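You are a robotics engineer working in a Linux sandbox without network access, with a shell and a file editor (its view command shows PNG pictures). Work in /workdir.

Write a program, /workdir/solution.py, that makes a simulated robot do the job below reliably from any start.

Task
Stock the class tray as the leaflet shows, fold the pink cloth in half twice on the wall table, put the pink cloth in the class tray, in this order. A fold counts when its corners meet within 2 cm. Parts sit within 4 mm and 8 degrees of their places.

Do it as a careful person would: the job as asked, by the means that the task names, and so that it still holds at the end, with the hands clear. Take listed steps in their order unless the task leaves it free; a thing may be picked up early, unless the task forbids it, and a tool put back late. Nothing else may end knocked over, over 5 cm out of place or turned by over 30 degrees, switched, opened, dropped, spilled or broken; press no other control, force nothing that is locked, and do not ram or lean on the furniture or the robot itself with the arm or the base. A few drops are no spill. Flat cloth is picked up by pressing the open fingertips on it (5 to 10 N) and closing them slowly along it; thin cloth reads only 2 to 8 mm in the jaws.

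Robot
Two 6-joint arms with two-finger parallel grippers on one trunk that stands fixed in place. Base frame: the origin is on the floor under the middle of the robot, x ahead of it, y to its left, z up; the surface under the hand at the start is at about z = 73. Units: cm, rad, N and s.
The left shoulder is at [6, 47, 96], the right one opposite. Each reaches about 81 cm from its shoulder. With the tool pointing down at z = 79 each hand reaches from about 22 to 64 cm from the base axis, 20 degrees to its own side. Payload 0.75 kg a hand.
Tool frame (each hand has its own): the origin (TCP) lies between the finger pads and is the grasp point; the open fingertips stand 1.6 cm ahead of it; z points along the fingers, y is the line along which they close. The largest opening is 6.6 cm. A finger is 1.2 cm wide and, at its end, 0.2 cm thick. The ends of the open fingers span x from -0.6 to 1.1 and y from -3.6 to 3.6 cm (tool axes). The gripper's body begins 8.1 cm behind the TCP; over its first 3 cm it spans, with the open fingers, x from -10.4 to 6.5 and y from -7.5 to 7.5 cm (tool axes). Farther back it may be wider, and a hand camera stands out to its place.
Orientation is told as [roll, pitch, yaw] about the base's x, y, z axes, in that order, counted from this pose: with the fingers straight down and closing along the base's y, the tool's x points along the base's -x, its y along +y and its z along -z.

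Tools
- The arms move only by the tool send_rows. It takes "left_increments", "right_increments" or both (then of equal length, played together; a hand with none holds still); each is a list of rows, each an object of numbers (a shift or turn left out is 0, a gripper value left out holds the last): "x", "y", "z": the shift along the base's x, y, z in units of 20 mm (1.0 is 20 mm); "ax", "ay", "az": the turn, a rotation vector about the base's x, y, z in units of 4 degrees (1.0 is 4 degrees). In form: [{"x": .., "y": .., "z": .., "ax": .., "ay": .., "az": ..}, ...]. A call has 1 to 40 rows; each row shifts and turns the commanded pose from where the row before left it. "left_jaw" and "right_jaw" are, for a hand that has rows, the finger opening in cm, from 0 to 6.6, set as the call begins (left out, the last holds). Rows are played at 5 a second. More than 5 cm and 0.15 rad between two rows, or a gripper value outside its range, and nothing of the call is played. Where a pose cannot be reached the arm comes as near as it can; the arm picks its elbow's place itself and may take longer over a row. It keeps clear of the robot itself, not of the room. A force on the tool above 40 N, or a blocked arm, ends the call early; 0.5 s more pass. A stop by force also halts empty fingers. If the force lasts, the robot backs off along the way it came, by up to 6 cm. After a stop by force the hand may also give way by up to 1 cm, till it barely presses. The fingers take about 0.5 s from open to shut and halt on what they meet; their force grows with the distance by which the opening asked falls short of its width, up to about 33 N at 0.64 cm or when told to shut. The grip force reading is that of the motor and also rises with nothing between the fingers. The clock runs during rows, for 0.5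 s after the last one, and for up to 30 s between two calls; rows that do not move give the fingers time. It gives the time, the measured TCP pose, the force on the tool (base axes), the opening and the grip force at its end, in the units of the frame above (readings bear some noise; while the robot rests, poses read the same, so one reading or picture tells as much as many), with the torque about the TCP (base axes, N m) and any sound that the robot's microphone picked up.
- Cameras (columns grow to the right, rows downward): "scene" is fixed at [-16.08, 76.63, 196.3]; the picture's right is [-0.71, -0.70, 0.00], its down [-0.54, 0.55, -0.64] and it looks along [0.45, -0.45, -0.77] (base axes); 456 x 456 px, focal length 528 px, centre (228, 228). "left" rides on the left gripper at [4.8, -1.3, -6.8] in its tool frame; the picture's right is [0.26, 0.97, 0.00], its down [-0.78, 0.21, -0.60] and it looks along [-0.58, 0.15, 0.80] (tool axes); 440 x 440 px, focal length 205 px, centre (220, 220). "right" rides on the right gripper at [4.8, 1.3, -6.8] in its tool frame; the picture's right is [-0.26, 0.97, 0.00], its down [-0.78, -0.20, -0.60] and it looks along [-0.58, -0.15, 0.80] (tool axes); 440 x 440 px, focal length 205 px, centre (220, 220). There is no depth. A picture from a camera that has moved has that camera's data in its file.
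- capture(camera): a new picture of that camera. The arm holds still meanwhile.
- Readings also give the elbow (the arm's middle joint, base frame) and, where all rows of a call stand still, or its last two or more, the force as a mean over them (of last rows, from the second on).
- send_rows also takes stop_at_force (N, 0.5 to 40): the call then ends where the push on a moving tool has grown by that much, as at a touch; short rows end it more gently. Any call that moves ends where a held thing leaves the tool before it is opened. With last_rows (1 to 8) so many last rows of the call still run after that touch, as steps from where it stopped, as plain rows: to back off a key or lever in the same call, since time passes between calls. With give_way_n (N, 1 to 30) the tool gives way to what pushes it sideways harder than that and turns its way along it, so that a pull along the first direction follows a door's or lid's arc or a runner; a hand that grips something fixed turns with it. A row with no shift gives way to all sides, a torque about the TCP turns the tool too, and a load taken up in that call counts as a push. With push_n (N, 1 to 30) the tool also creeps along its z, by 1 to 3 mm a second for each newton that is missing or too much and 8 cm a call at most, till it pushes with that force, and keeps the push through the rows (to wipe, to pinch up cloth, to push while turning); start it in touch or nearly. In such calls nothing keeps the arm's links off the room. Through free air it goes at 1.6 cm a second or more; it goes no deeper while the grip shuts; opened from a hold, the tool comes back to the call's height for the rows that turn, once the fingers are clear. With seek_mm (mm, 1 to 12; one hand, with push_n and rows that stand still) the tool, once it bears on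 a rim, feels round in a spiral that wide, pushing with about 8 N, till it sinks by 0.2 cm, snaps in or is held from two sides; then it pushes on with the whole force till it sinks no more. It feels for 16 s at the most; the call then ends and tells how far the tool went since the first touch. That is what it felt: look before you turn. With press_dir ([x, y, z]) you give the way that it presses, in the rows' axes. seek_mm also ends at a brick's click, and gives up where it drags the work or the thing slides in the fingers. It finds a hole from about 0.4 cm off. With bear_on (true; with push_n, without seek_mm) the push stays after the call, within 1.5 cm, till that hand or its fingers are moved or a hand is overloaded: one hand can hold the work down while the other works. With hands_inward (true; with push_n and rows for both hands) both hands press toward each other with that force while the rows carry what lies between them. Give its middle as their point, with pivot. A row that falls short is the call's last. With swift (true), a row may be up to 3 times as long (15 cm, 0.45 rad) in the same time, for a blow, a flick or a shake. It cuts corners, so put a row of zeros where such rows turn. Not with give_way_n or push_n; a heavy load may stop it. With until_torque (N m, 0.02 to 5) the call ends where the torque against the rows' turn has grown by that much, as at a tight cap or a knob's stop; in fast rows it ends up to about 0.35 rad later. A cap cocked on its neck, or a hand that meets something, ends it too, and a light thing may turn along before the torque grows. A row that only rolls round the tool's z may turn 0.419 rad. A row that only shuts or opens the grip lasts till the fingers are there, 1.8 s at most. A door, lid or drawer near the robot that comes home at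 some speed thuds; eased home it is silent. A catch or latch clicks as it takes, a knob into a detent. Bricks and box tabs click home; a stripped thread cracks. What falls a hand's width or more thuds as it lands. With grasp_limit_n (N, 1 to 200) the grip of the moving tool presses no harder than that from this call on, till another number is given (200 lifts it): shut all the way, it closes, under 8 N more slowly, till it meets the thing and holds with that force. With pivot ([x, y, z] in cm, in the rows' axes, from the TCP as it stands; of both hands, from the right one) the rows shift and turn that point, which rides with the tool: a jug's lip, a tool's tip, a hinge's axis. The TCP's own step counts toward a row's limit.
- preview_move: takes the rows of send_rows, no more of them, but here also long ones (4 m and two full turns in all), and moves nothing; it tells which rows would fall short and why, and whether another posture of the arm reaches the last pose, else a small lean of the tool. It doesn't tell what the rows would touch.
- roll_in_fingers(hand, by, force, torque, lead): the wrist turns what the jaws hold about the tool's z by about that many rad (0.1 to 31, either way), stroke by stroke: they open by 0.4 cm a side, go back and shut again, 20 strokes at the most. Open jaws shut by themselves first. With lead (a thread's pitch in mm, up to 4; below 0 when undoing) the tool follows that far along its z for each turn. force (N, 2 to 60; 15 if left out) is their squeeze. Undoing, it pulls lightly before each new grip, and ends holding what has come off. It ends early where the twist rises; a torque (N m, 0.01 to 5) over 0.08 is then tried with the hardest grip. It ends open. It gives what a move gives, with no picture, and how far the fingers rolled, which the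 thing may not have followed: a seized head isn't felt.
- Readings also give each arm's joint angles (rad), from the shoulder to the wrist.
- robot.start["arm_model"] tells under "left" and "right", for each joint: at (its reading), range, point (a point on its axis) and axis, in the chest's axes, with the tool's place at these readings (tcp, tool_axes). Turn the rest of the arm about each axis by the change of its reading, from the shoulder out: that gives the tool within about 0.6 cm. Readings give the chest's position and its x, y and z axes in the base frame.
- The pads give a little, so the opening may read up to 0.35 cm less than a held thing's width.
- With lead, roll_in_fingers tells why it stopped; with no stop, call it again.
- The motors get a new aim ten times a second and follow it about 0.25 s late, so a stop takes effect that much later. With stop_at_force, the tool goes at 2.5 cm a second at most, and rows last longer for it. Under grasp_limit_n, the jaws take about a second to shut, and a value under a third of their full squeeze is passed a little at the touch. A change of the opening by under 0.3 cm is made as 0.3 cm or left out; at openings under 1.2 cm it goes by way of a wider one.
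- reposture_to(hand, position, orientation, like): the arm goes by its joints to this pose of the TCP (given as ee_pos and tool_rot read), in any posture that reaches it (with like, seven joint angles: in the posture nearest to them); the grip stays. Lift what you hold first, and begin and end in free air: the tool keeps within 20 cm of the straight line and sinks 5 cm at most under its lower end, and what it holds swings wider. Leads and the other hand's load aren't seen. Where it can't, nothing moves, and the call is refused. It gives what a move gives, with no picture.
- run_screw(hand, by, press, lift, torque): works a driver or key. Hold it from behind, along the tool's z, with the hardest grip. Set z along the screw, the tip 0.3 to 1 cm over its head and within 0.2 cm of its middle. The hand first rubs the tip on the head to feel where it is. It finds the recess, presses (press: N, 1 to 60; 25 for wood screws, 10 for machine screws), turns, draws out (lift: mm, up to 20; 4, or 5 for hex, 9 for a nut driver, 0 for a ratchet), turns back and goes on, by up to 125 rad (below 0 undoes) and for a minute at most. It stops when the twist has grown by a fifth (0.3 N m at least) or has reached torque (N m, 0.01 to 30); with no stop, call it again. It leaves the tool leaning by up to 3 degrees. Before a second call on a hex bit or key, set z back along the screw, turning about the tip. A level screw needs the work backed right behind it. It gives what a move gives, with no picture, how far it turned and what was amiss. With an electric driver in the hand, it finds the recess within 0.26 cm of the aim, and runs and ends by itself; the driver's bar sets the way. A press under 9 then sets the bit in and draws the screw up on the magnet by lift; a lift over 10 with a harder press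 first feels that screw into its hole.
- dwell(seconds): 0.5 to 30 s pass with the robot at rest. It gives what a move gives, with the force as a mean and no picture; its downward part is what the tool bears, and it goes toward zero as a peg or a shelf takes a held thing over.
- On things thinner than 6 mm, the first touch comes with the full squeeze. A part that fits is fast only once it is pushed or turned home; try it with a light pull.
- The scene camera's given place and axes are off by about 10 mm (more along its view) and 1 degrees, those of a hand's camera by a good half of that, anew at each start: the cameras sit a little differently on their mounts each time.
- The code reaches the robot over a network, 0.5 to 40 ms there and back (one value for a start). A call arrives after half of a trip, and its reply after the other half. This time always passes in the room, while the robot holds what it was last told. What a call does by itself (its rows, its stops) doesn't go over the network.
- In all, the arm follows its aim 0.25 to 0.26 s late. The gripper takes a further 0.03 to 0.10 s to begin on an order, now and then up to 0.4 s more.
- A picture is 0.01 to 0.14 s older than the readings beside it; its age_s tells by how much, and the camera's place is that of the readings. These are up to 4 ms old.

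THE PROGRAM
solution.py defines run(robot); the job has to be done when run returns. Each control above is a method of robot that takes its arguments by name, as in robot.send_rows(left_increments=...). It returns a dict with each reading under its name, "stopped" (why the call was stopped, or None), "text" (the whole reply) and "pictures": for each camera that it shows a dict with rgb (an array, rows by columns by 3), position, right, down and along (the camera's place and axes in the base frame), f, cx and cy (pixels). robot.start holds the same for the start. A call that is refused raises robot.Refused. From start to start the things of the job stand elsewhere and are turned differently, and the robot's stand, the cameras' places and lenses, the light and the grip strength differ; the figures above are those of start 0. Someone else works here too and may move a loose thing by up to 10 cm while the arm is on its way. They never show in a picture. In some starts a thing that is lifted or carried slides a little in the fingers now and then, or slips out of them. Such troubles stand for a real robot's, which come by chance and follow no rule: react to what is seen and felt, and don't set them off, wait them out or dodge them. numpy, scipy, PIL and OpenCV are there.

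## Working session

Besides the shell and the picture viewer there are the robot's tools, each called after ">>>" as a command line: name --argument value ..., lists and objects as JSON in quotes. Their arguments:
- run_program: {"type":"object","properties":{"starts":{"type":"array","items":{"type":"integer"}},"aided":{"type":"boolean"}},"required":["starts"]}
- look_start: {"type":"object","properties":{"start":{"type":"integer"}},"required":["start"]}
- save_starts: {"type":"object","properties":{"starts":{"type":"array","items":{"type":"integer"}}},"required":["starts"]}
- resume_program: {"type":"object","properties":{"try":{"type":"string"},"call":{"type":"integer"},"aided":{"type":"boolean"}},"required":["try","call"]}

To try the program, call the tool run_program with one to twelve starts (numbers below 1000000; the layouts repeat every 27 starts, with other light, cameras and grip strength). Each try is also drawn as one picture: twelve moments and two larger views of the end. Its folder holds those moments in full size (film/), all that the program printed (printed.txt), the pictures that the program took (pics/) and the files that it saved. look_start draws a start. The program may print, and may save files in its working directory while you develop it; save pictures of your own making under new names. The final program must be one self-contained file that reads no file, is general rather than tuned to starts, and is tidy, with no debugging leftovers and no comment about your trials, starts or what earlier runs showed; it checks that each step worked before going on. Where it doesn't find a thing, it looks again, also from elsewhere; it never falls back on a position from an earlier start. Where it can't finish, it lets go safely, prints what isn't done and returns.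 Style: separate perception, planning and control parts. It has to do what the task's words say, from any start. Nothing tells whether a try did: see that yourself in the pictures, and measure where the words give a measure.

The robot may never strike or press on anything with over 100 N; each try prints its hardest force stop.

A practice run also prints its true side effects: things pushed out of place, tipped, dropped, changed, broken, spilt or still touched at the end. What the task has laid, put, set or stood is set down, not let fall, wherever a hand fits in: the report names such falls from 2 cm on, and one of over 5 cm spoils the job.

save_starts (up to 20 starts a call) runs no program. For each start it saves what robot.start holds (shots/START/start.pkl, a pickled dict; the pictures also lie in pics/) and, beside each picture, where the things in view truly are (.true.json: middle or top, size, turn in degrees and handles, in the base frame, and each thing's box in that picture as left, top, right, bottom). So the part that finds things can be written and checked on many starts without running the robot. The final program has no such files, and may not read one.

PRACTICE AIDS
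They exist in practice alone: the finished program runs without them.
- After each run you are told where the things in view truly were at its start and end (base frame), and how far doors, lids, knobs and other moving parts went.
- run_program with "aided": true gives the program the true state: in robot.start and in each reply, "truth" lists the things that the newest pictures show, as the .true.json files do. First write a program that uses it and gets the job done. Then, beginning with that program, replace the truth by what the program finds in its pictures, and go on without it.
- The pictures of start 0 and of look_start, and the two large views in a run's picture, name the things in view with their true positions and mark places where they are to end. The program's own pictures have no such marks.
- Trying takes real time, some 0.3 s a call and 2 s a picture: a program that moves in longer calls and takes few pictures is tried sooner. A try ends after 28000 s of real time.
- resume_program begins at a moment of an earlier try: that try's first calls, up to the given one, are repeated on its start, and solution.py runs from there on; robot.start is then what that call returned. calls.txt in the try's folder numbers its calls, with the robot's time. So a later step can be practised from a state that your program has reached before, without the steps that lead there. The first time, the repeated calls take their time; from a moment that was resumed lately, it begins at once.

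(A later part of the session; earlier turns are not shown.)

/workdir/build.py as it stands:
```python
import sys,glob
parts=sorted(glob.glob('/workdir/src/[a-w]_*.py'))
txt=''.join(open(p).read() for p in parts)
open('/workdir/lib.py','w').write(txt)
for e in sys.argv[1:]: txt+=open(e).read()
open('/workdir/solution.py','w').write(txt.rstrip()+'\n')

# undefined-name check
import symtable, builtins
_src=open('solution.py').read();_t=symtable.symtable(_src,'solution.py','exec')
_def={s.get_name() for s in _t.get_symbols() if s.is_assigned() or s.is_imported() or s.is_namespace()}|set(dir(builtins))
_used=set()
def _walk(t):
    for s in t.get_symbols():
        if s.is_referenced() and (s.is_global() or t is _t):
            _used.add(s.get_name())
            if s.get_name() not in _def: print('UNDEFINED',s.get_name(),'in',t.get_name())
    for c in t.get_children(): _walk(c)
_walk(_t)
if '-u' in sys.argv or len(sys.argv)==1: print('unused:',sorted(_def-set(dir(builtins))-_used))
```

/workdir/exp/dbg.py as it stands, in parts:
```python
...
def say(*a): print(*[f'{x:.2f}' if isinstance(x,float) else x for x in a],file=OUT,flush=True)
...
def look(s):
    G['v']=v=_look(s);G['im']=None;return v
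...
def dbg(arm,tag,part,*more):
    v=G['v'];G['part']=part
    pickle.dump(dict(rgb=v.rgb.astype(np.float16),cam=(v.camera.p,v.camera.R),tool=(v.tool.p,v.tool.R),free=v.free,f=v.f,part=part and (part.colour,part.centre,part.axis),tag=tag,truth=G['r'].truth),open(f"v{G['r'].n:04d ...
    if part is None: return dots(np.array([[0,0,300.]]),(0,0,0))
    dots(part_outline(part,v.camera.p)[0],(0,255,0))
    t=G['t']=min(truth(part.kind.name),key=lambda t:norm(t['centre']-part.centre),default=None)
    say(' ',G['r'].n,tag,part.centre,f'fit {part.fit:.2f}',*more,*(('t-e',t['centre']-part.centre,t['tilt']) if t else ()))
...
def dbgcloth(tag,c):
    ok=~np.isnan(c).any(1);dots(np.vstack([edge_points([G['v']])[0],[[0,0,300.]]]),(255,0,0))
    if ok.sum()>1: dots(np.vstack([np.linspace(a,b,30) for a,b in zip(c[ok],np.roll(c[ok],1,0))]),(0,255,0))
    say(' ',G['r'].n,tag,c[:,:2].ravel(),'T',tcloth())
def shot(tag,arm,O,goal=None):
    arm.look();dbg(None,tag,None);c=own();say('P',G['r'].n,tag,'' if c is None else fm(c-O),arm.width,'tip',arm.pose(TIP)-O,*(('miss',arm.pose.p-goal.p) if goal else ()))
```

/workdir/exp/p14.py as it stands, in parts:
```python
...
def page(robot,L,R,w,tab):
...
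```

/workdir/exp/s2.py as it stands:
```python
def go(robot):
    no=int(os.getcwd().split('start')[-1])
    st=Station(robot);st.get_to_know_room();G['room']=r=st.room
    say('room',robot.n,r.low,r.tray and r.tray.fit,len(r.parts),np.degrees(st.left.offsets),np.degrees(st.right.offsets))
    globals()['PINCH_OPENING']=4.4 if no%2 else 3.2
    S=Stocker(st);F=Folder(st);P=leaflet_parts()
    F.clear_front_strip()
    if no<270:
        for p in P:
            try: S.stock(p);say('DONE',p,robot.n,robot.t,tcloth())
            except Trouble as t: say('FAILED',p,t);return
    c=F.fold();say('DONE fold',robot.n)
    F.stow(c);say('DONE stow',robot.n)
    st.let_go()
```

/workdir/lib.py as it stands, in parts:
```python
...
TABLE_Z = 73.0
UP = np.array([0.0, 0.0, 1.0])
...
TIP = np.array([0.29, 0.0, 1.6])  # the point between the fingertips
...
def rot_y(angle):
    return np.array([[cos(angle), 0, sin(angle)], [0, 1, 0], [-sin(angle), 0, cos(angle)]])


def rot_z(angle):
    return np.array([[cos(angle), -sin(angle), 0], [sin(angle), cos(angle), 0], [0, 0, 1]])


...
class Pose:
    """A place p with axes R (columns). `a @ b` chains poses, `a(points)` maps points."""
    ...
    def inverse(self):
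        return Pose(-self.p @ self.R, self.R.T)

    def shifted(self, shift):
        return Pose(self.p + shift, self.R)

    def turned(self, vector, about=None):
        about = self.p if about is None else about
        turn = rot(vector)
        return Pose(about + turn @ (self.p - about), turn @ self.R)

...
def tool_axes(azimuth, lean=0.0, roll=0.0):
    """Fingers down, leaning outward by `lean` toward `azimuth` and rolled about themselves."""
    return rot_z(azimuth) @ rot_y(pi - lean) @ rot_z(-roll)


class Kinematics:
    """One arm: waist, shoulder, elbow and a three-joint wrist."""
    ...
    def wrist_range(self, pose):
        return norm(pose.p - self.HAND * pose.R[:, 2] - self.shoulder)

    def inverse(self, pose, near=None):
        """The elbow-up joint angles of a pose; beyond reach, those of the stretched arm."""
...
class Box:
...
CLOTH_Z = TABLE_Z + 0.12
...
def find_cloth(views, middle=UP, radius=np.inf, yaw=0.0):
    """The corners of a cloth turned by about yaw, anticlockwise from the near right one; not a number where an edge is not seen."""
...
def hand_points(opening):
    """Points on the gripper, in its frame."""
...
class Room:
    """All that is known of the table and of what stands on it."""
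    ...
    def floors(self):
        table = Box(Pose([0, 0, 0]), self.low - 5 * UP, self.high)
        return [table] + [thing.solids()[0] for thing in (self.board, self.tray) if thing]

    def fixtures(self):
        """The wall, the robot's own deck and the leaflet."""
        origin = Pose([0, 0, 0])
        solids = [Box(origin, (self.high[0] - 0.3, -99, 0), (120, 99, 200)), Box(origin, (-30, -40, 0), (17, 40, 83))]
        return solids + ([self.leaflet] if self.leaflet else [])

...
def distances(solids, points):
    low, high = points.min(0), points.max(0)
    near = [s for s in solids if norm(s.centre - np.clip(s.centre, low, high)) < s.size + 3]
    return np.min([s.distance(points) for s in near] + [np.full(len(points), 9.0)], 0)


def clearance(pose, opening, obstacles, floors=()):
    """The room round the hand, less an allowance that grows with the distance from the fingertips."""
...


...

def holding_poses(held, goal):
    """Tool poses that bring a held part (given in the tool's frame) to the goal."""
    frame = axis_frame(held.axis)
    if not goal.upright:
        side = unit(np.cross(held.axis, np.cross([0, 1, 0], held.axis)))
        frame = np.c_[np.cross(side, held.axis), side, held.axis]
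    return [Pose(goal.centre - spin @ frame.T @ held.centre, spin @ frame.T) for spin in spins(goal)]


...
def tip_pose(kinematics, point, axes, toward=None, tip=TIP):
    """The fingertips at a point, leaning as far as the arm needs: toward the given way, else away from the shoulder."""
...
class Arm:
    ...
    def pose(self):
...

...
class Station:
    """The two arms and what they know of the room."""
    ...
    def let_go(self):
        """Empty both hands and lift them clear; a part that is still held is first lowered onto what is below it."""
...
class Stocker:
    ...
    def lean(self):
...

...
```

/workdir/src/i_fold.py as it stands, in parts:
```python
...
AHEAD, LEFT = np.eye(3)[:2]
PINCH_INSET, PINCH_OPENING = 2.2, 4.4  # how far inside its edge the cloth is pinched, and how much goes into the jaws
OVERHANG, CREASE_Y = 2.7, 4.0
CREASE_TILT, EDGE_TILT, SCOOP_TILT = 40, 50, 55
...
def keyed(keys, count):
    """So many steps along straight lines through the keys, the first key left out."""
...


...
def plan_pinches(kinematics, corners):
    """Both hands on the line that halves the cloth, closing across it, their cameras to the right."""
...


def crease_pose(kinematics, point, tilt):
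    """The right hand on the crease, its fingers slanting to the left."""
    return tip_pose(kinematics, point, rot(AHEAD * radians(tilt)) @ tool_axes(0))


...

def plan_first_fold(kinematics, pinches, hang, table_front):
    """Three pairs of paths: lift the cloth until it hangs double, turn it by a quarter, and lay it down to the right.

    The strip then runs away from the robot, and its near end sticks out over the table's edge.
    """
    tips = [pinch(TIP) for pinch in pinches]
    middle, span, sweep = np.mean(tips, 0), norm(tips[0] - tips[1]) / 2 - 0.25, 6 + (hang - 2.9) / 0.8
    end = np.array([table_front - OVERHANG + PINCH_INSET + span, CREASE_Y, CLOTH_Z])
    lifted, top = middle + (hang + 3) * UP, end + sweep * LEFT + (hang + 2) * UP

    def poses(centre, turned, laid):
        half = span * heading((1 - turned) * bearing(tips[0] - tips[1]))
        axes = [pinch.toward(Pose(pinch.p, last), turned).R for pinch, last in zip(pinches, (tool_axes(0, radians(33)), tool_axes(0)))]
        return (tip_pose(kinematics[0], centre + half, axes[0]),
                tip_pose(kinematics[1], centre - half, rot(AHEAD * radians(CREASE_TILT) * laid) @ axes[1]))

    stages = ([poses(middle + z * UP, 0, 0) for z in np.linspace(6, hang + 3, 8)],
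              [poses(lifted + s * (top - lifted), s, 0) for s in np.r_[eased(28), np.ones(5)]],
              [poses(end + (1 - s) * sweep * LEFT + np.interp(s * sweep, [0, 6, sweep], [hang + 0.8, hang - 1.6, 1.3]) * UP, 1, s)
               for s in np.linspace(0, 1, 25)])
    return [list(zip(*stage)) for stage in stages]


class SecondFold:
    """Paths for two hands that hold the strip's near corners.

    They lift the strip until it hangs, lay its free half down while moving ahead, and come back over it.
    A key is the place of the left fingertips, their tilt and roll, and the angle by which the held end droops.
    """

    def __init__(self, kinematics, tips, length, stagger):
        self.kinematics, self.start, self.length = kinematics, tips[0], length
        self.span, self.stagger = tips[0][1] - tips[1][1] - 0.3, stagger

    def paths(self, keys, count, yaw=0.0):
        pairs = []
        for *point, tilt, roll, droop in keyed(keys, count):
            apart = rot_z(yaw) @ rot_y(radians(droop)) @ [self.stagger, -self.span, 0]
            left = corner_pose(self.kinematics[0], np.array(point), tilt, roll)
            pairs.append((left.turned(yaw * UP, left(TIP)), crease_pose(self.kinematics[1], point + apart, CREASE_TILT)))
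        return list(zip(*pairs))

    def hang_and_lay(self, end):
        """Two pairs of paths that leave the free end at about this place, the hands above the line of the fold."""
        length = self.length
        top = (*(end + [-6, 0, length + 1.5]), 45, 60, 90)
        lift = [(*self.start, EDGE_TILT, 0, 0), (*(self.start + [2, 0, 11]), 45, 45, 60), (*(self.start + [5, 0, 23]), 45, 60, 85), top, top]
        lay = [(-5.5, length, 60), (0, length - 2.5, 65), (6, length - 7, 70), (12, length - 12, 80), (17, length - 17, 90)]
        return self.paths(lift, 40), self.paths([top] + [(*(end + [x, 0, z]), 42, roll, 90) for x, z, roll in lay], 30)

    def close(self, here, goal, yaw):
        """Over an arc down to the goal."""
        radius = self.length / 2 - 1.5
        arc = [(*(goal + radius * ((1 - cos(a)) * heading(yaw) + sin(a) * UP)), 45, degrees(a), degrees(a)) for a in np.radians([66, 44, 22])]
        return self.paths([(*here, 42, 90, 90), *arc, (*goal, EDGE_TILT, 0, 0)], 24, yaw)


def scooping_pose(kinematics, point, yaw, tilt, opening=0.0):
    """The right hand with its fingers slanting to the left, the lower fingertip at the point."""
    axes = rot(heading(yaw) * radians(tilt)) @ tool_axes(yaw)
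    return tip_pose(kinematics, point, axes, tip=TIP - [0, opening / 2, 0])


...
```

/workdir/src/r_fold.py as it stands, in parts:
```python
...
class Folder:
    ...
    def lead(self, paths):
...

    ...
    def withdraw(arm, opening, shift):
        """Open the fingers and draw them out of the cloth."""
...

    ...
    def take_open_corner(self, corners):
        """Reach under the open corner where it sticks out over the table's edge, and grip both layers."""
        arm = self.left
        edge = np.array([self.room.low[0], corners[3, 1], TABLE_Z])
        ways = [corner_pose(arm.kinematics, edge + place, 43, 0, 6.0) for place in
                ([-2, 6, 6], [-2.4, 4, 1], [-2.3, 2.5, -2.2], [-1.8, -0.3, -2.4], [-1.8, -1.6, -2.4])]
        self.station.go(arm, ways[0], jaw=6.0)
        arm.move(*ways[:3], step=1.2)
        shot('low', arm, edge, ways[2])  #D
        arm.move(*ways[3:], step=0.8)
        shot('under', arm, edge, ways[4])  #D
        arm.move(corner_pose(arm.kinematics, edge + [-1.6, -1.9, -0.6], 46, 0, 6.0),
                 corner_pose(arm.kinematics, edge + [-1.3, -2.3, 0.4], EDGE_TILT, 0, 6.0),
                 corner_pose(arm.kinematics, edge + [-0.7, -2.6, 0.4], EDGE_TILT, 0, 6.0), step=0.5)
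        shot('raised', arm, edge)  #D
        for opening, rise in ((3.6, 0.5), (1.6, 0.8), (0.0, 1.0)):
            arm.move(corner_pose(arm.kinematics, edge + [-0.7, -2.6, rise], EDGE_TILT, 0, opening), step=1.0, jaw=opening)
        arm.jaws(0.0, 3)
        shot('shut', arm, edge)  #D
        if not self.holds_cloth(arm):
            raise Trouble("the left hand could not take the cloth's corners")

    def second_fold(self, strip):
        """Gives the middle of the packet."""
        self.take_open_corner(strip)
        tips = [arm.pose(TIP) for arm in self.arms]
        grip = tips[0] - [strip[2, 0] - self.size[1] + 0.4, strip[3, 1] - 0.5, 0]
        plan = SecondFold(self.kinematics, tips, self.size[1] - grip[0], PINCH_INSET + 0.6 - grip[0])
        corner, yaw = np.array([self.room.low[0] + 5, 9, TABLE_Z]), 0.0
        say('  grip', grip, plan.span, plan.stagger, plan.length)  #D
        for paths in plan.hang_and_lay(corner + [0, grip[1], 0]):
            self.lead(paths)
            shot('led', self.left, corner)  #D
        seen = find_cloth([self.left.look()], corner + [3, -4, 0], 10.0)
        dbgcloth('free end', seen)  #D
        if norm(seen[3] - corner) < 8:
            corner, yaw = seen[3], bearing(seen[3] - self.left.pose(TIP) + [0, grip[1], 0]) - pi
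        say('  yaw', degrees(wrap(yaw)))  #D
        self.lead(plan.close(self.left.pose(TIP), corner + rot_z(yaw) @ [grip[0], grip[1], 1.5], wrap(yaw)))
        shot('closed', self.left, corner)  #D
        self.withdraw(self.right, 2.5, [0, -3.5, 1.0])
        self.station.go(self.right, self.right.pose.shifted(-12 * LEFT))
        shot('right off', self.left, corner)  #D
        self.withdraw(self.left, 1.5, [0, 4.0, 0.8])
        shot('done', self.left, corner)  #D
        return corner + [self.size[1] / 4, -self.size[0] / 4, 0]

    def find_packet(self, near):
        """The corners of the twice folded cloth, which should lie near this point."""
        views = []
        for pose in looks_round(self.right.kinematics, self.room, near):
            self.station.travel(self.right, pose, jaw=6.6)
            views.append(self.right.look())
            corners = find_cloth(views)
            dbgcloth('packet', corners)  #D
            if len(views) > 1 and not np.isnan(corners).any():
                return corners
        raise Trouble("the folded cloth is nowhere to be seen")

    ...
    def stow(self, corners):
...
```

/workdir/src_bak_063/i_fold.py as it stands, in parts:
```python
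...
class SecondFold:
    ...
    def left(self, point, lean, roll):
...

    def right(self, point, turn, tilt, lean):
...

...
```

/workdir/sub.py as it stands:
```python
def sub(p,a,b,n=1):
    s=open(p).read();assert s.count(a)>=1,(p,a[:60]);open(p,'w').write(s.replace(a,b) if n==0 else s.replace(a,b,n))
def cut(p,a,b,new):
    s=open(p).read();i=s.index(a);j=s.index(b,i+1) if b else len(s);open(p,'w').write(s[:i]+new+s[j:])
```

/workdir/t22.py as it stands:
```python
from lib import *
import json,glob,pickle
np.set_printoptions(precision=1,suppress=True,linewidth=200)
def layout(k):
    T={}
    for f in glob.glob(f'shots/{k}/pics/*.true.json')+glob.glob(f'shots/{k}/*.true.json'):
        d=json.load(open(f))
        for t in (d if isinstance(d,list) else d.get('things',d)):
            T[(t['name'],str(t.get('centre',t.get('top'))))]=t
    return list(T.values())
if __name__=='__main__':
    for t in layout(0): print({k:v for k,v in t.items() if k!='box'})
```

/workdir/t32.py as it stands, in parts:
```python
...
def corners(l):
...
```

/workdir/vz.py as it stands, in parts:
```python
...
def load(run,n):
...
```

```bash
cd /workdir && cat src/b_view.py | sed -n 1,168p
```

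```text
# ======================================================================================
# Perception: pictures, edges and the hand cameras
# ======================================================================================

class View:
    """A picture with the camera's pose (axes: right, down, along) and the pixels that can be used."""

    def __init__(self, picture, gains=1.0):
        self.rgb = cv2.GaussianBlur(picture["rgb"].astype(np.float32), (0, 0), 0.7) * np.float32(gains)
        self.camera = Pose(picture["position"], np.c_[picture["right"], picture["down"], picture["along"]])
        self.f = picture["f"]
        self.centre = np.array([picture["cx"], picture["cy"]]) - 0.5
        self.free = np.zeros(self.rgb.shape[:2], np.uint8)
        self.free[3:-3, 3:-3] = 1
        self.q = self.tool = None

    def project(self, points):
        local = self.camera.local(points)
        return local[..., :2] / np.maximum(local[..., 2:], 0.05) * self.f + self.centre

    def rays(self, pixels):
        flat = (np.asarray(pixels, float) - self.centre) / self.f
        return np.concatenate([flat, np.ones_like(flat[..., :1])], -1) @ self.camera.R.T

    def on_level(self, pixels, z):
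        rays = self.rays(pixels)
        return self.camera.p + rays * ((z - self.camera.p[2]) / np.minimum(rays[..., 2:], -0.02))

    def sample(self, pixels, image=None, method=cv2.INTER_LINEAR):
        image = self.rgb if image is None else image
        grid = np.clip(pixels, -9, 999).astype(np.float32)
        if grid.size == 0:
            return np.zeros(grid.shape[:-1] + image.shape[2:], image.dtype)
        values = cv2.remap(image, grid.reshape(-1, grid.shape[-2], 2), None, method, borderMode=cv2.BORDER_REPLICATE)
        return values.reshape(grid.shape[:-1] + image.shape[2:])

    def sees(self, pixels):
        return self.sample(pixels, self.free, cv2.INTER_NEAREST) > 0

    def hide(self, points):
        """Leave out the pixels within the outline of these points."""
        if self.camera.local(points)[:, 2].min() > 0.5:
            cv2.fillConvexPoly(self.free, cv2.convexHull(self.project(points).astype(np.int32)), 0)

    def without(self, parts):
        view = copy(self)
        view.free = self.free.copy()
        for part in parts:
            view.hide(part.hull(0.25))
        return view

    def normals(self, points, tangents, toward):
        """Pixels of edge points and the edges' normals in the picture, on the side of `toward`."""
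        pixels = self.project(points)
        along = unit(self.project(points + 0.01 * tangents) - pixels)
        normals = np.c_[-along[:, 1], along[:, 0]]
        side = ((self.project(points + 0.01 * toward) - pixels) * normals).sum(1, keepdims=True)
        return pixels, np.where(side < 0, -normals, normals)

    def profiles(self, pixels, normals, reach, image=None):
        """The picture along each normal, at half-pixel steps from -reach - 1 to reach + 1."""
        steps = np.arange(-reach - 1, reach + 1.01, 0.5)
        line = pixels[:, None] + normals[:, None] * steps[:, None]
        beside = (normals[:, ::-1] * [-1, 1])[:, None]
        return sum(self.sample(line + k * beside, image) for k in (-1, 0, 1)) / 3

    def slopes(self, points, normals):
        """How many pixels each point moves along its normal for each cm that it shifts."""
        local = self.camera.local(points)
        depth = np.maximum(local[:, 2:], 0.5)
        inward = -(normals * local[:, :2]).sum(1, keepdims=True) / depth
        return np.c_[normals, inward] * self.f / depth @ self.camera.R.T


def rises(profiles):
    return profiles[:, 2:] - profiles[:, :-2]


def peaks(scores, spread=None):
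    """Offset (pixels) and height of the peak in each row of scores; `spread` favours near ones."""
    steps = (np.arange(scores.shape[1]) - (scores.shape[1] - 1) / 2) / 2
    weighted = scores if spread is None else scores * np.exp(-0.5 * (steps / spread) ** 2)
    best = np.argmax(weighted[:, 1:-1], 1) + 1
    before, at, after = (scores[np.arange(len(best)), best + k] for k in (-1, 0, 1))
    between = np.clip(0.5 * (before - after) / np.minimum(before - 2 * at + after, -1e-6), -1, 1)
    return steps[best] + 0.5 * between, at


def robust_step(slopes, misses, weights, scale, stiffness, pull):
    """The parameter step that explains the misses, with outliers damped and a spring toward `pull`."""
    step, spring = np.zeros(slopes.shape[1]), np.diag(np.square(stiffness))
    for width in (4 * scale, 2 * scale, scale, scale):
        w = weights / (1 + ((misses - slopes @ step) / width) ** 2)
        step = np.linalg.solve(slopes.T @ (slopes * w[:, None]) + spring, slopes.T @ (w * misses) + spring @ pull)
    return step


def chroma(rgb):
    """Log ratios of red and of blue to green; they change little with the light's strength."""
    logs = np.log(rgb + np.float32(6))
    return logs[..., 0] - logs[..., 1], logs[..., 2] - logs[..., 1]


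class HandCamera:
    """Knows where one hand's camera truly sits, from the sight of its own fingers."""

    FAR_EDGE, NEAR_EDGE = np.array([-0.352, 0.094, -1.0]), np.array([0.21, 0.413, -1.0])

    def __init__(self, kinematics):
        self.kinematics = kinematics
        self.told = self.mount = None
        self.gains = np.ones(3)

    @staticmethod
    def tip_corners(side, width):
        return (np.array([-0.192, side * (width / 2 + 0.01), 1.615]),
                np.array([0.775, side * (width / 2 + 0.01), 1.605]),
                np.array([0.775, side * (width / 2 + 0.236), 1.605]))

    def finger_edges(self, width):
        edges = []
        for side in (1, -1):
            far, inner, outer = self.tip_corners(side, width)
            far_edge, near_edge = self.FAR_EDGE * [1, side, 1], self.NEAR_EDGE * [1, side, 1]
            edges += [(far + t * far_edge, far_edge, [-1, 0, 0]) for t in np.linspace(0.3, 4.5, 12)]
            edges += [(outer + t * near_edge, near_edge, [1, 0, 0]) for t in np.linspace(0.3, 2.0, 8)]
            edges += [(far + t * (inner - far), inner - far, [0, 0, 1]) for t in np.linspace(0.25, 0.75, 4)]
        return [np.array(column, float) for column in zip(*edges)]

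    def find_mount(self, pictures, tools, width):
        """Fit the mount to the outline of the open fingers in pictures taken at the read tool poses."""
        views = [View(picture) for picture in pictures]
        mounts = [tool.inverse() @ view.camera for tool, view in zip(tools, views)]
        self.told = Pose(np.mean([m.p for m in mounts], 0), Rotation.from_matrix([m.R for m in mounts]).mean().as_matrix())
        view = views[0]
        brightness = np.median([v.rgb.mean(2) for v in views], 0).astype(np.float32)
        points, tangents, outward = self.finger_edges(width)
        error = np.zeros(6)
        for reach in (30, 30, 20, 12, 7, 4, 2, 2):
            view.camera = Pose(self.told.p + error[:3], rot(error[3:]) @ self.told.R)
            pixels, normals = view.normals(points, tangents, outward)
            misses, strength = peaks(rises(view.profiles(pixels, normals, reach, brightness)))
            slopes = -view.slopes(points, normals)
            slopes = np.c_[slopes, np.cross(points - view.camera.p, slopes)]
            weights = np.clip((strength - 5) / 15, 0, 1) * view.sees(pixels)
            error += robust_step(slopes, misses, weights, max(0.3, reach / 3), [0.5] * 3 + [60] * 3, -error)
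        self.mount = Pose(self.told.p + error[:3], rot(error[3:]) @ self.told.R)
        return np.median(abs(misses)) < 0.6

    def view(self, picture, q, offsets, width):
        view = View(picture, self.gains)
        view.q = self.kinematics.inverse(view.camera @ self.told.inverse(), q)
        self.place(view, offsets)
        hidden = np.zeros_like(view.free)
        for side in (1, -1):
            far, inner, outer = self.tip_corners(side, width)
            flip = np.array([1, side, 1])
            bulge = outer + flip * np.array([[0.9, 1.8, -4.2], [1.3, 3.6, -4.6], [1.2, 5.5, -5.5], [-1.5, 5.5, -8.0]])
            outline = np.vstack([far, inner, outer, far + 9.5 * flip * self.FAR_EDGE, inner + [1.0, 0, -5.0], bulge])
            cv2.fillConvexPoly(hidden, cv2.convexHull(view.project(view.tool(outline)).astype(np.int32)), 1)
        view.free &= 1 - cv2.dilate(hidden, np.ones((7, 7), np.uint8))
        return view

    def place(self, view, offsets):
        view.tool = self.kinematics.forward(view.q + offsets)
        view.camera = view.tool @ self.mount
```

```bash
cd /workdir && cat t35.py | cut -c1-220; sed -n 1,110p src/h_plan.py
```

```text
from t22 import *
K=[Kinematics('left'),Kinematics('right')]
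def rep(tag,paths,room):
    for k,path in zip(K,paths):
        q=np.array([k.inverse(p) for p in path]);lean=[degrees(acos(-p.R[2,2])) for p in path]
        cl=min(clearance(p,0.0,room.fixtures()) for p in path);tb=min(distances(room.floors(),p(hand_points(0)[64:])).min() for p in path)
        print(f'   {tag:6s} q5 {q[:,5].min():.1f}..{q[:,5].max():.1f} q4 {q[:,4].min():.2f}..{q[:,4].max():.2f} q3 {abs(q[:,3]).max():.1f} step {abs(np.diff(q,axis=0)).max():.2f} lean {lean[0]:.0f}..{lean[-1]:.0f} ({max(
    d=min(norm(a(hand_points(0))[:,None]-b(hand_points(0)),axis=2).min() for a,b in zip(*paths));print('      gap',round(d,1))
for xf,cy in((32.25,3),(32.25,11.4),(32.25,-5.7),(27.25,-3.6),(27.25,11)):
    room=Room(np.array([xf,-45,73]),np.array([xf+47.5,55,73]),None,Box(Pose([xf+34.75,5,73],rot_y(radians(15))),(-0.4,-22,0),(12,22,32)))
    x0=xf+6.8;c=np.array([[x0,cy-16.8,CLOTH_Z],[x0+27.7,cy-16.8,CLOTH_Z],[x0+27.7,cy+16.8,CLOTH_Z],[x0,cy+16.8,CLOTH_Z]])
    print(xf,cy);P=plan_pinches(K,c);st=plan_first_fold(K,P,11.95,xf)
    for t,p in zip(('lift','turn','lay'),st): rep(t,p,room)
    if cy in(3,11):
        g=np.array([xf-1.3,CREASE_Y+12-2.6,73]);w=[corner_pose(K[0],g+[1.3,2.6,0]+s,43,0,6) for s in ([-2, 6, 6], [-2.4, 4, 1], [-2.3, 2.5, -2.2], [-1.8, -0.3, -2.4], [-1.8, -1.6, -2.4])];print([round(distances(room.floo
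        print(w[3].R[:,0],w[3](TIP+[0,2.5,0]),w[3](TIP-[0,2.5,0]));rep('scoop',[w,[st[2][1][-1]]*5],room)
        S=SecondFold(K,[g+1.3*UP,st[2][1][-1](TIP)],32.5,1.2);e=np.array([xf+5,6.4,73])
        for t,p in zip(('hang','lay'),S.hang_and_lay(e)): rep(t,p,room)
        rep('close',S.close(p[0][-1](TIP),e+[1.5,0,1.7],0),room)
print('slides')
for k in range(27):
    T=layout(k);g=lambda n:[t for t in T if n in t['name']]
    o=np.array(g('cloth')[0]['own_corners'])[[1,2,3,0]];xf=32.25 if k in(0,1,2,4,5,9,10,14,15,16,17,18,20,23,24,26) else 27.25
    room=Room(np.array([xf,-45,73]),np.array([xf+47.5,55,73]),None,Box(Pose([xf+34.75,5,73],rot_y(radians(15))),(-0.4,-22,0),(12,22,32)));room.cloth=o
    s=plan_slide(K,room,xf+6.8);d=lambda s:[(p(TIP)[:2],sh[0].round(1).item(),round(degrees(acos(-p.R[2,2]))),round(min(kk.inverse(p)[4],kk.inverse(p.shifted(sh))[4],kk.inverse(raised(p))[4]).item(),2)) for kk,(p,sh) in 
    room.cloth=o+[xf+6.8-o[[0,3],0].mean(),0,0];l1=[round(degrees(acos(-p.R[2,2]))) for p in plan_pinches(K,room.cloth)];s2=plan_slide(K,room,xf+.7)
    l2=[round(degrees(acos(-p.R[2,2]))) for p in plan_pinches(K,room.cloth-[6.1,0,0])]
    print(k,str(d(s)).replace('array',''),l1,[x[2:] for x in d(s2)],l2)
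# ======================================================================================
# Planning: grasps, places and routes
# ======================================================================================

TRAVEL_Z = TABLE_Z + 8.7
GRIP_HEIGHT = {SPOOL: -0.1, TUBE: 2.2, POT: 0.8}
MOUTHS = {SPOOL: Tray.PEG_TOP, TUBE: 2.76, POT: 1.83}
BEST_PITCH = {SPOOL: radians(20), TUBE: radians(35), POT: radians(30)}


def grid(xs, ys, zs):
    return np.stack(np.meshgrid(xs, ys, zs), -1).reshape(-1, 3)


@lru_cache
def hand_points(opening):
    """Points on the gripper, in its frame."""
    fingers = [grid(np.linspace(-0.5 - 0.3 * back, 1.05 + 0.17 * back, 4),
                    np.outer([-1, 1], opening / 2 + np.array([0, 0.3 + 0.41 * back])).ravel(), [1.6 - back])
               for back in (0, 0.5, 1, 1.5, 2, 2.6, 3.3, 4, 5, 6, 7, 8.3)]
    return np.vstack([*fingers,
                      grid([-2.6, 0, 2.6], np.linspace(-7.5, 7.5, 11), [-8.1, -11.1]),
                      grid([-10.4, -8, -5.5], [-2.5, 0, 2.5], [-8.1, -10.5, -13]),
                      grid([3.5, 5, 6.5], [-3, -1, 1, 3], [-6.5, -8.1, -10.5]),
                      grid([-4, 4], [-4, 0, 4], [-14, -17, -20, -23])])


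class Room:
    """All that is known of the table and of what stands on it."""

    def __init__(self, low, high, board, leaflet):
        self.low, self.high, self.board, self.leaflet = low, high, board, leaflet
        self.tray = self.cloth = self.spots = None
        self.parts, self.stocked = {}, []

    def seated(self, part):
        return replace(part, centre=self.tray.pose(part.place + part.kind.half * UP), axis=self.tray.pose.R[:, 2])

    def is_seated(self, part):
        miss = self.tray.pose.local(part.foot) - part.place
        return norm(miss[:2]) < 0.45 and abs(miss[2]) < 0.55 and part.axis[2] > 0.985

    def things(self, skip=None):
        loose = [part for part in self.parts.values() if skip is None or part.colour != skip.colour]
        return loose + [self.seated(part) for part in self.stocked]

    def floors(self):
        table = Box(Pose([0, 0, 0]), self.low - 5 * UP, self.high)
        return [table] + [thing.solids()[0] for thing in (self.board, self.tray) if thing]

    def fixtures(self):
        """The wall, the robot's own deck and the leaflet."""
        origin = Pose([0, 0, 0])
        solids = [Box(origin, (self.high[0] - 0.3, -99, 0), (120, 99, 200)), Box(origin, (-30, -40, 0), (17, 40, 83))]
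        return solids + ([self.leaflet] if self.leaflet else [])

    def obstacles(self, skip=None):
        solids = self.fixtures() + [solid for thing in (self.board, self.tray) if thing for solid in thing.solids()[1:]]
        return solids + [solid for part in self.things(skip) for solid in part.solids()]


def distances(solids, points):
    low, high = points.min(0), points.max(0)
    near = [s for s in solids if norm(s.centre - np.clip(s.centre, low, high)) < s.size + 3]
    return np.min([s.distance(points) for s in near] + [np.full(len(points), 9.0)], 0)


def clearance(pose, opening, obstacles, floors=()):
    """The room round the hand, less an allowance that grows with the distance from the fingertips."""
    local = hand_points(opening)
    points, allowance = pose(local), 0.06 * (1.6 - local[:, 2])
    room = (distances(obstacles, points) - allowance).min()
    return -1.0 if floors and (distances(floors, points) - allowance).min() < 0 else room


def posture_cost(kinematics, pose):
    """How awkward a pose and the lift from it are for the arm; infinite if out of reach."""
    if pose.R[2, 2] > -0.55 or abs(pose.R[2, 1]) > 0.36:
        return np.inf
    lifted = pose.shifted(9 * UP)
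    span = max(kinematics.wrist_range(pose), kinematics.wrist_range(lifted))
    if span > 59.7:
        return np.inf
    q = kinematics.inverse(pose)
    spare, bend = np.minimum(q - kinematics.LOW, kinematics.HIGH - q), min(q[4], kinematics.inverse(lifted)[4])
    if spare.min() < 0.04 or bend < 0.1:
        return np.inf
    return (0.1 * max(span - 54, 0) ** 2 + 8 * np.maximum(0.3 - spare, 0).max() + 6 * max(0.35 - bend, 0)
            + 0.5 * q[3] ** 2 + 0.1 * q[5] ** 2 + 8 * pose.R[2, 1] ** 2)


def crowding_cost(room):
    return np.inf if room < -0.15 else 6 * max(1.2 - room, 0) ** 3


def axis_frame(axis):
    first, second = across(axis)
    return np.c_[first, second, axis]


def spins(part):
    """Frames with z along the part's axis; for a lying part, only those whose x is about vertical."""
    if part.upright:
        return [axis_frame(part.axis) @ rot_z(a) for a in np.radians(np.arange(0, 360, 10))]
    side = unit(np.cross(UP, part.axis))
    level = np.c_[np.cross(side, part.axis), side, part.axis]
    return [level @ rot_z(a) for a in np.radians([-20, -10, 0, 10, 20, 160, 170, 180, 190, 200])]


Move = namedtuple("Move", "cost pose opening", defaults=(np.inf, None, 0.0))
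```

```bash
cd /workdir && cp -r src src_bak_065 && cat > t36.py <<'E'
from t22 import *
K=[Kinematics('left'),Kinematics('right')]
def hp(s,pt,tilt,roll,daz=0):
    k=K[s];sg=-k.sign
    return tip_pose(k,np.array(pt,float),tool_axes(-sg*radians(90-daz),radians(tilt),sg*radians(90+roll)))
for xf in(27.25,32.25):
  room=Room(np.array([xf,-45,73]),np.array([xf+47.5,55,73]),None,Box(Pose([xf+34.75,5,73],rot_y(radians(15))),(-0.4,-22,0),(12,22,32)))
  for s,y in((0,13),(1,4)):
    for daz in(-15,0,15):
     for tilt in(40,55):
      o=[]
      for x,z,roll in((10,16,90),(17,13,110),(25,1.7,120),(25,1.7,140),(25,1.7,160)):
        p=hp(s,(xf+x,y,73+z),tilt,roll,daz);q=K[s].inverse(p)
        o.append(f'r{roll} q3 {q[3]:.1f} q4 {q[4]:.1f} q5 {degrees(q[5]):4.0f} R{K[s].wrist_range(p):.0f} cl {clearance(p,0.,room.fixtures()):.1f} tb {distances(room.floors(),p(hand_points(0)[96:])).min():.1f}')
      print(xf,s,daz,tilt,' | '.join(o[:1]+o[2:4]))
E
OMP_NUM_THREADS=1 python t36.py
```

```text
27.25 0 -15 40 r90 q3 0.9 q4 1.0 q5   76 R41 cl 7.5 tb 9.0 | r120 q3 0.8 q4 1.1 q5  103 R54 cl 1.4 tb 2.4 | r140 q3 0.8 q4 1.1 q5  122 R54 cl 1.5 tb 2.7
27.25 0 -15 55 r90 q3 1.2 q4 1.1 q5   57 R40 cl 7.5 tb 9.0 | r120 q3 1.1 q4 1.2 q5   90 R54 cl 0.2 tb -1.3 | r140 q3 1.1 q4 1.2 q5  110 R54 cl 0.3 tb 0.1
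27.25 0 0 40 r90 q3 0.9 q4 0.7 q5   85 R38 cl 7.5 tb 9.0 | r120 q3 0.9 q4 0.8 q5  106 R50 cl 3.1 tb 2.4 | r140 q3 0.9 q4 0.8 q5  126 R50 cl 3.7 tb 2.7
27.25 0 0 55 r90 q3 1.4 q4 0.8 q5   56 R36 cl 7.5 tb 9.0 | r120 q3 1.3 q4 0.9 q5   85 R50 cl 2.6 tb -1.3 | r140 q3 1.3 q4 0.9 q5  105 R50 cl 3.0 tb 0.1
27.25 0 15 40 r90 q3 1.0 q4 0.5 q5   96 R36 cl 7.5 tb 9.0 | r120 q3 1.1 q4 0.6 q5  109 R47 cl 5.3 tb 2.4 | r140 q3 1.1 q4 0.6 q5  129 R47 cl 5.6 tb 2.7
27.25 0 15 55 r90 q3 1.7 q4 0.6 q5   51 R32 cl 7.5 tb 9.0 | r120 q3 1.6 q4 0.7 q5   77 R46 cl 5.0 tb -1.3 | r140 q3 1.6 q4 0.7 q5   97 R46 cl 5.7 tb 0.1
27.25 1 -15 40 r90 q3 0.7 q4 0.9 q5  101 R52 cl 7.5 tb 9.0 | r120 q3 2.2 q4 1.1 q5   14 R57 cl 2.7 tb -2.5 | r140 q3 2.2 q4 1.1 q5   34 R57 cl 3.1 tb -2.1
27.25 1 -15 55 r90 q3 1.2 q4 0.9 q5   78 R50 cl 7.5 tb 9.0 | r120 q3 2.0 q4 1.2 q5   34 R62 cl 0.3 tb -2.4 | r140 q3 2.0 q4 1.2 q5   53 R62 cl 0.8 tb -2.4
27.25 1 0 40 r90 q3 0.7 q4 0.7 q5  114 R49 cl 7.5 tb 9.0 | r120 q3 0.9 q4 0.7 q5  123 R57 cl 3.7 tb 0.6 | r140 q3 0.9 q4 0.7 q5  145 R58 cl 4.0 tb 1.8
27.25 1 0 55 r90 q3 1.3 q4 0.6 q5   77 R46 cl 7.5 tb 9.0 | r120 q3 2.3 q4 1.2 q5   33 R61 cl 2.5 tb -2.4 | r140 q3 2.3 q4 1.2 q5   53 R61 cl 2.2 tb -2.5
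27.25 1 15 40 r90 q3 0.5 q4 0.5 q5  136 R47 cl 7.5 tb 9.0 | r120 q3 0.7 q4 0.6 q5  151 R57 cl 5.3 tb 2.4 | r140 q3 0.7 q4 0.6 q5  171 R57 cl 5.6 tb 2.7
27.25 1 15 55 r90 q3 1.6 q4 0.3 q5   74 R43 cl 7.5 tb 9.0 | r120 q3 1.4 q4 0.5 q5  107 R54 cl 5.0 tb -1.3 | r140 q3 1.4 q4 0.5 q5  127 R54 cl 5.7 tb 0.1
32.25 0 -15 40 r90 q3 0.8 q4 1.1 q5   78 R46 cl 7.5 tb 9.0 | r120 q3 0.8 q4 1.2 q5  106 R58 cl 1.8 tb 2.0 | r140 q3 0.8 q4 1.2 q5  126 R58 cl 1.8 tb 2.6
32.25 0 -15 55 r90 q3 1.1 q4 1.1 q5   62 R44 cl 7.5 tb 9.0 | r120 q3 1.9 q4 1.4 q5    8 R56 cl 2.5 tb -2.5 | r140 q3 1.9 q4 1.4 q5   28 R56 cl 1.8 tb -2.5
32.25 0 0 40 r90 q3 0.9 q4 0.8 q5   86 R42 cl 7.5 tb 9.0 | r120 q3 0.8 q4 0.9 q5  114 R55 cl 3.1 tb 2.4 | r140 q3 0.8 q4 0.9 q5  134 R55 cl 3.7 tb 2.7
32.25 0 0 55 r90 q3 1.3 q4 0.9 q5   61 R40 cl 7.5 tb 9.0 | r120 q3 1.2 q4 1.0 q5   96 R54 cl 2.6 tb -1.3 | r140 q3 1.2 q4 1.0 q5  116 R54 cl 3.0 tb 0.1
32.25 0 15 40 r90 q3 0.9 q4 0.6 q5   98 R40 cl 7.5 tb 9.0 | r120 q3 0.9 q4 0.7 q5  120 R52 cl 5.3 tb 2.4 | r140 q3 0.9 q4 0.7 q5  140 R52 cl 5.6 tb 2.7
32.25 0 15 55 r90 q3 1.6 q4 0.6 q5   58 R36 cl 7.5 tb 9.0 | r120 q3 1.5 q4 0.7 q5   89 R50 cl 5.0 tb -1.3 | r140 q3 1.5 q4 0.7 q5  109 R50 cl 5.7 tb 0.1
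32.25 1 -15 40 r90 q3 0.7 q4 1.1 q5  103 R55 cl 7.5 tb 9.0 | r120 q3 2.0 q4 0.9 q5   27 R60 cl 3.1 tb -2.5 | r140 q3 2.0 q4 0.9 q5   47 R60 cl 3.3 tb -2.3
32.25 1 -15 55 r90 q3 1.1 q4 1.0 q5   83 R53 cl 7.5 tb 9.0 | r120 q3 2.0 q4 1.2 q5   35 R65 cl 0.4 tb -2.5 | r140 q3 2.0 q4 1.2 q5   54 R65 cl 0.9 tb -2.4
32.25 1 0 40 r90 q3 0.7 q4 0.8 q5  114 R53 cl 7.5 tb 9.0 | r120 q3 2.3 q4 1.0 q5   26 R60 cl 4.2 tb -2.5 | r140 q3 2.3 q4 1.0 q5   45 R60 cl 4.6 tb -2.4
32.25 1 0 55 r90 q3 1.2 q4 0.7 q5   84 R49 cl 7.5 tb 9.0 | r120 q3 2.2 q4 1.2 q5   34 R65 cl 2.7 tb -2.5 | r140 q3 2.2 q4 1.2 q5   54 R64 cl 2.4 tb -2.5
32.25 1 15 40 r90 q3 0.5 q4 0.6 q5  133 R50 cl 7.5 tb 9.0 | r120 q3 2.6 q4 1.0 q5   26 R60 cl 6.2 tb -2.3 | r140 q3 2.6 q4 1.0 q5   46 R59 cl 5.9 tb -2.5
32.25 1 15 55 r90 q3 1.4 q4 0.4 q5   85 R47 cl 7.5 tb 9.0 | r120 q3 2.5 q4 1.2 q5   33 R64 cl 4.7 tb -2.5 | r140 q3 2.5 q4 1.2 q5   53 R64 cl 4.8 tb -2.5
```

```bash
cd /workdir && cat > e1.py <<'E'
from sub import *
p='src/i_fold.py'
sub(p,"PINCH_INSET, PINCH_OPENING = 2.2, 4.4","PINCH_INSET, PINCH_OPENING = 2.2, 3.2")
sub(p,"OVERHANG, CREASE_Y = 2.7, 4.0","OVERHANG, CREASE_Y, PACKET_END = 2.7, 3.0, 52.5")
cut(p,"def crease_pose","def plan_first_fold",'''def holding_pose(kinematics, point, tilt, roll=0.0, opening=0.0):
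    """The fingers slanting toward the other hand, the lower fingertip at the point; a roll turns what they hold over, away from the robot."""
    side = kinematics.sign
    axes = tool_axes(side * radians(83), radians(tilt), -side * radians(90 + roll))
    return tip_pose(kinematics, point, axes, tip=TIP - [0, side * opening / 2, 0])


''')
cut(p,"class SecondFold","def scooping_pose",'''class SecondFold:
    """Paths for two hands that hold the strip's near corners and turn them over like a page.

    A key is the place of the left fingertips, their tilt, the hands' roll, and the angle by which the held end has turned.
    """

    def __init__(self, kinematics, tips, stagger):
        self.kinematics, self.start = kinematics, tips[0]
        self.apart = np.array([stagger, tips[1][1] - tips[0][1] + 0.3, 0])

    def paths(self, keys, count, yaw=0.0):
        pairs = []
        for (*point, tilt, roll, turned), share in zip(keyed(keys, count), np.linspace(0, 1, count)):
            apart = rot_z(yaw * share) @ rot_y(radians(turned)) @ self.apart
            pairs.append((holding_pose(self.kinematics[0], np.array(point), tilt, roll),
                          holding_pose(self.kinematics[1], point + apart, CREASE_TILT, roll)))
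        return list(zip(*pairs))

    def key(self, x, height, *angles):
        return (x, self.start[1], TABLE_Z + height, *angles)

    def lift(self, far_end):
        """Lifting the held end draws the far one to the packet's place; then the hands pass over the line of the fold."""
        x, half, height = self.start[0], (far_end - self.start[0] - PINCH_INSET) / 2, far_end - PACKET_END + 5
        fold, top = PACKET_END - half - PINCH_INSET, self.key(x - 1.3, height, 45, 55, 60)
        up = self.paths([(*self.start, EDGE_TILT, 0, 0), self.key(x - 0.6, 0.5 * height, 46, 30, 35), top], 16)
        over = self.paths([top, self.key(fold, half + 0.6, 42, 90, 90), self.key(fold + 0.38 * half, 0.88 * half, 42, 105, 110),
                           self.key(fold + 0.62 * half, 0.6 * half, 42, 120, 130)], 24)
        return up, over

    def close(self, here, goal, yaw):
        between = 0.25 * here + 0.75 * goal + 0.8 * UP
        return self.paths([(*here, 42, 120, 130), (*between, 44, 130, 160), (*goal, 45, 135, 180)], 12, yaw)


''')
p='src/r_fold.py'
sub(p,"corner_pose","holding_pose",0)
sub(p,"""        edge = np.array([self.room.low[0], corners[3, 1], TABLE_Z])
""","""        edge = np.array([self.room.low[0], corners[3, 1] - 0.6, TABLE_Z])
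""")
cut(p,"    def second_fold","    def find_packet",'''    def second_fold(self, strip):
        """Gives the middle of the packet."""
        self.take_open_corner(strip)
        tips = [arm.pose(TIP) for arm in self.arms]
        grip = tips[0] - [tips[1][0] - PINCH_INSET - 0.3, strip[3, 1] - 0.6, 0]
        plan = SecondFold(self.kinematics, tips, PINCH_INSET + 0.3 - grip[0])
        corner, yaw = np.array([PACKET_END, strip[2, 1] - 0.4, TABLE_Z]), 0.0
        say('  grip', grip, plan.apart)  #D
        for paths in plan.lift(strip[2, 0]):
            self.lead(paths)
            shot('led', self.right, corner)  #D
            shot('led', self.left, corner)  #D
        seen = find_cloth([self.left.look()], corner + [2, -4, 0], 7.5)
        dbgcloth('free end', seen)  #D
        if norm(seen[2] - corner) < 4:
            corner = seen[2]
        self.lead(plan.close(self.left.pose(TIP), corner + [-grip[0], grip[1], 1.5], yaw))
        shot('closed', self.right, corner)  #D
        shot('closed', self.left, corner)  #D
        self.withdraw(self.right, 2.0, [0, -3.5, 1.5])
        self.station.go(self.right, self.right.pose.shifted(-12 * LEFT))
        shot('right off', self.left, corner)  #D
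        self.withdraw(self.left, 1.5, [0, 4.0, 1.5])
        shot('done', self.left, corner)  #D
        return corner - [self.size[1] / 4, self.size[0] / 4, 0]

''')
p='exp/s2.py'
sub(p,"    globals()['PINCH_OPENING']=4.4 if no%2 else 3.2\n","")
sub(p,"    F.stow(c);say('DONE stow',robot.n)\n    st.let_go()","    keep(st,F,c);return\n    F.stow(c);say('DONE stow',robot.n)\n    st.let_go()")
open('exp/dbg.py','a').write('''
def keep(st,*more):
    r=st.robot
    st.robot=st.left.robot=st.right.robot=None
    import types,sys
    m=sys.modules.setdefault(Station.__module__,types.ModuleType(Station.__module__));m.__dict__.update({k:v for k,v in globals().items() if isinstance(v,type)})
    pickle.dump((st,more),open(f'state{r.n}.pkl','wb'));say('KEPT',r.n)
    st.robot=st.left.robot=st.right.robot=r
def restore(robot,src):
    import glob,types,sys
    m=sys.modules.setdefault(Station.__module__,types.ModuleType(Station.__module__));m.__dict__.update({k:v for k,v in globals().items() if isinstance(v,type)})
    no=os.getcwd().split('start')[-1];f=sorted(glob.glob(f'/workdir/runs/{src}_start{no}/state*.pkl'))[-1]
    st,more=pickle.load(open(f,'rb'));st.robot=st.left.robot=st.right.robot=robot;robot.n=int(f.split('state')[-1][:-4]);G['room']=st.room
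    return st,*more
''')
E
python e1.py && python build.py exp/dbg.py exp/s2.py && cat > t37.py <<'E'
from t22 import *
K=[Kinematics('left'),Kinematics('right')]
def rep(tag,paths,room):
    for k,path in zip(K,paths):
        q=np.array([k.inverse(p) for p in path]);lean=[degrees(acos(-p.R[2,2])) for p in path]
        cl=min(clearance(p,0.0,room.fixtures()) for p in path);tb=min(distances(room.floors(),p(hand_points(0)[64:])).min() for p in path)
        print(f'   {tag:6s} q5 {q[:,5].min():.1f}..{q[:,5].max():.1f} q4 {q[:,4].min():.2f}..{q[:,4].max():.2f} q3 {abs(q[:,3]).max():.1f} step {abs(np.diff(q,axis=0)).max():.2f} lean {lean[0]:.0f}..{lean[-1]:.0f} ({max(lean):.0f}) cl {cl:.1f} tb {tb:.1f}')
    d=min(norm(a(hand_points(0))[:,None]-b(hand_points(0)),axis=2).min() for a,b in zip(*paths));print('      gap',round(d,1))
for xf,cy in((32.25,3),(27.25,-3.6)):
    room=Room(np.array([xf,-45,73]),np.array([xf+47.5,55,73]),None,Box(Pose([xf+34.75,5,73],rot_y(radians(15))),(-0.4,-22,0),(12,22,32)))
    x0=xf+2;c=np.array([[x0,cy-16.8,CLOTH_Z],[x0+27.7,cy-16.8,CLOTH_Z],[x0+27.7,cy+16.8,CLOTH_Z],[x0,cy+16.8,CLOTH_Z]])
    print(xf,cy);P=plan_pinches(K,c);st=plan_first_fold(K,P,12.55,xf)
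    for t,p in zip(('lift','turn','lay'),st): rep(t,p,room)
    S=SecondFold(K,[np.array([xf-.7,CREASE_Y+12-3.2,74]),st[2][1][-1](TIP)],.3)
    for t,p in zip(('up','over'),S.lift(xf+31)): rep(t,p,room)
    rep('close',S.close(p[0][-1](TIP),np.array([50.5,12,74.5]),0),room)
E
OMP_NUM_THREADS=1 python t37.py
```

```text
32.25 3
   lift   q5 2.2..2.2 q4 1.10..1.34 q3 0.0 step 0.04 lean 0..0 (0) cl 7.5 tb 8.1
   lift   q5 -0.9..-0.9 q4 1.24..1.48 q3 0.0 step 0.04 lean 0..0 (0) cl 7.5 tb 8.1
      gap 11.8
   turn   q5 0.8..2.2 q4 0.73..1.34 q3 0.4 step 0.08 lean 0..33 (33) cl 7.5 tb 9.0
   turn   q5 -0.9..1.2 q4 0.72..1.55 q3 0.0 step 0.12 lean 0..42 (42) cl 7.5 tb 9.0
      gap 7.6
   lay    q5 0.8..1.4 q4 0.61..0.94 q3 0.8 step 0.15 lean 33..46 (46) cl 5.9 tb 1.9
   lay    q5 -0.2..1.2 q4 0.40..1.11 q3 1.3 step 0.19 lean 42..40 (42) cl 7.5 tb 2.2
      gap 3.6
   up     q5 -1.2..0.7 q4 0.50..0.68 q3 2.1 step 0.13 lean 50..45 (50) cl 5.7 tb 2.2
   up     q5 -0.1..1.5 q4 0.30..0.45 q3 1.4 step 0.12 lean 40..40 (40) cl 6.3 tb 2.6
      gap 7.3
   over   q5 0.8..1.8 q4 0.51..0.64 q3 1.3 step 0.10 lean 45..42 (45) cl 7.5 tb 9.0
   over   q5 1.6..2.5 q4 0.46..0.61 q3 0.8 step 0.07 lean 40..40 (40) cl 7.5 tb 9.0
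      gap 7.3
   close  q5 1.8..1.9 q4 0.64..0.69 q3 1.2 step 0.03 lean 42..45 (45) cl 7.5 tb 1.7
   close  q5 2.5..2.7 q4 0.62..0.68 q3 0.8 step 0.04 lean 40..40 (40) cl 7.5 tb 1.9
      gap 7.3
27.25 -3.6
   lift   q5 2.3..2.3 q4 1.11..1.35 q3 0.0 step 0.04 lean 0..0 (0) cl 7.5 tb 8.1
   lift   q5 -0.9..-0.9 q4 0.99..1.24 q3 0.0 step 0.04 lean 0..0 (0) cl 7.5 tb 8.1
      gap 11.8
   turn   q5 0.9..2.3 q4 0.67..1.35 q3 0.5 step 0.08 lean 0..33 (33) cl 7.5 tb 9.0
   turn   q5 -0.9..1.3 q4 0.83..1.55 q3 0.0 step 0.20 lean 0..37 (37) cl 7.5 tb 9.0
      gap 6.3
   lay    q5 1.0..1.2 q4 0.64..0.91 q3 0.6 step 0.07 lean 33..33 (33) cl 5.8 tb 2.5
   lay    q5 -0.4..1.3 q4 0.32..1.18 q3 1.5 step 0.24 lean 37..40 (40) cl 2.8 tb 2.2
      gap 3.6
   up     q5 -1.3..0.2 q4 0.44..0.73 q3 2.4 step 0.11 lean 50..45 (50) cl 0.6 tb 1.9
   up     q5 -0.4..1.3 q4 0.23..0.26 q3 1.7 step 0.12 lean 40..40 (40) cl 1.2 tb 2.3
      gap 7.3
   over   q5 0.3..1.8 q4 0.44..0.64 q3 1.8 step 0.18 lean 45..42 (45) cl 4.4 tb 9.0
   over   q5 1.4..2.5 q4 0.29..0.61 q3 0.9 step 0.10 lean 40..40 (40) cl 5.0 tb 9.0
      gap 7.3
   close  q5 1.8..1.9 q4 0.64..0.69 q3 1.2 step 0.03 lean 42..45 (45) cl 6.1 tb 1.7
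   close  q5 2.5..2.7 q4 0.62..0.68 q3 0.8 step 0.04 lean 40..40 (40) cl 6.5 tb 1.9
      gap 7.3
```

```bash
cd /workdir && sed -i 's/= 2.7, 3.0, 52.5/= 2.7, 4.0, 52.5/; s/self.key(x - 0.6, 0.5 \* height/self.key(x + 0.3, 0.5 * height/; s/self.key(x - 1.3, height, 45, 55, 60)/self.key(x, height, 45, 55, 60)/; s/far_end - PACKET_END + 5/far_end - PACKET_END + 6.5/' src/i_fold.py && python build.py exp/dbg.py exp/s2.py && OMP_NUM_THREADS=1 python t37.py | grep -E "up|close|over"
```

```text
   up     q5 -1.2..0.8 q4 0.53..0.69 q3 2.1 step 0.14 lean 50..45 (50) cl 6.1 tb 2.3
   up     q5 -0.0..1.6 q4 0.30..0.51 q3 1.3 step 0.12 lean 40..40 (40) cl 6.6 tb 2.7
   over   q5 0.8..1.8 q4 0.56..0.65 q3 1.2 step 0.08 lean 45..42 (45) cl 7.5 tb 9.0
   over   q5 1.7..2.5 q4 0.51..0.62 q3 0.7 step 0.07 lean 40..40 (40) cl 7.5 tb 9.0
   close  q5 1.8..1.9 q4 0.65..0.69 q3 1.2 step 0.04 lean 42..45 (45) cl 7.5 tb 1.7
   close  q5 2.5..2.7 q4 0.63..0.68 q3 0.8 step 0.04 lean 40..40 (40) cl 7.5 tb 1.9
   up     q5 -1.3..0.3 q4 0.45..0.74 q3 2.3 step 0.13 lean 50..45 (50) cl 1.1 tb 2.0
   up     q5 -0.3..1.5 q4 0.23..0.31 q3 1.6 step 0.12 lean 40..40 (40) cl 1.5 tb 2.4
   over   q5 0.5..1.8 q4 0.46..0.65 q3 1.6 step 0.15 lean 45..42 (45) cl 6.1 tb 9.0
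   over   q5 1.6..2.5 q4 0.34..0.62 q3 0.8 step 0.08 lean 40..40 (40) cl 6.7 tb 9.0
   close  q5 1.8..1.9 q4 0.65..0.69 q3 1.2 step 0.04 lean 42..45 (45) cl 6.1 tb 1.7
   close  q5 2.5..2.7 q4 0.63..0.68 q3 0.8 step 0.04 lean 40..40 (40) cl 6.5 tb 1.9
```

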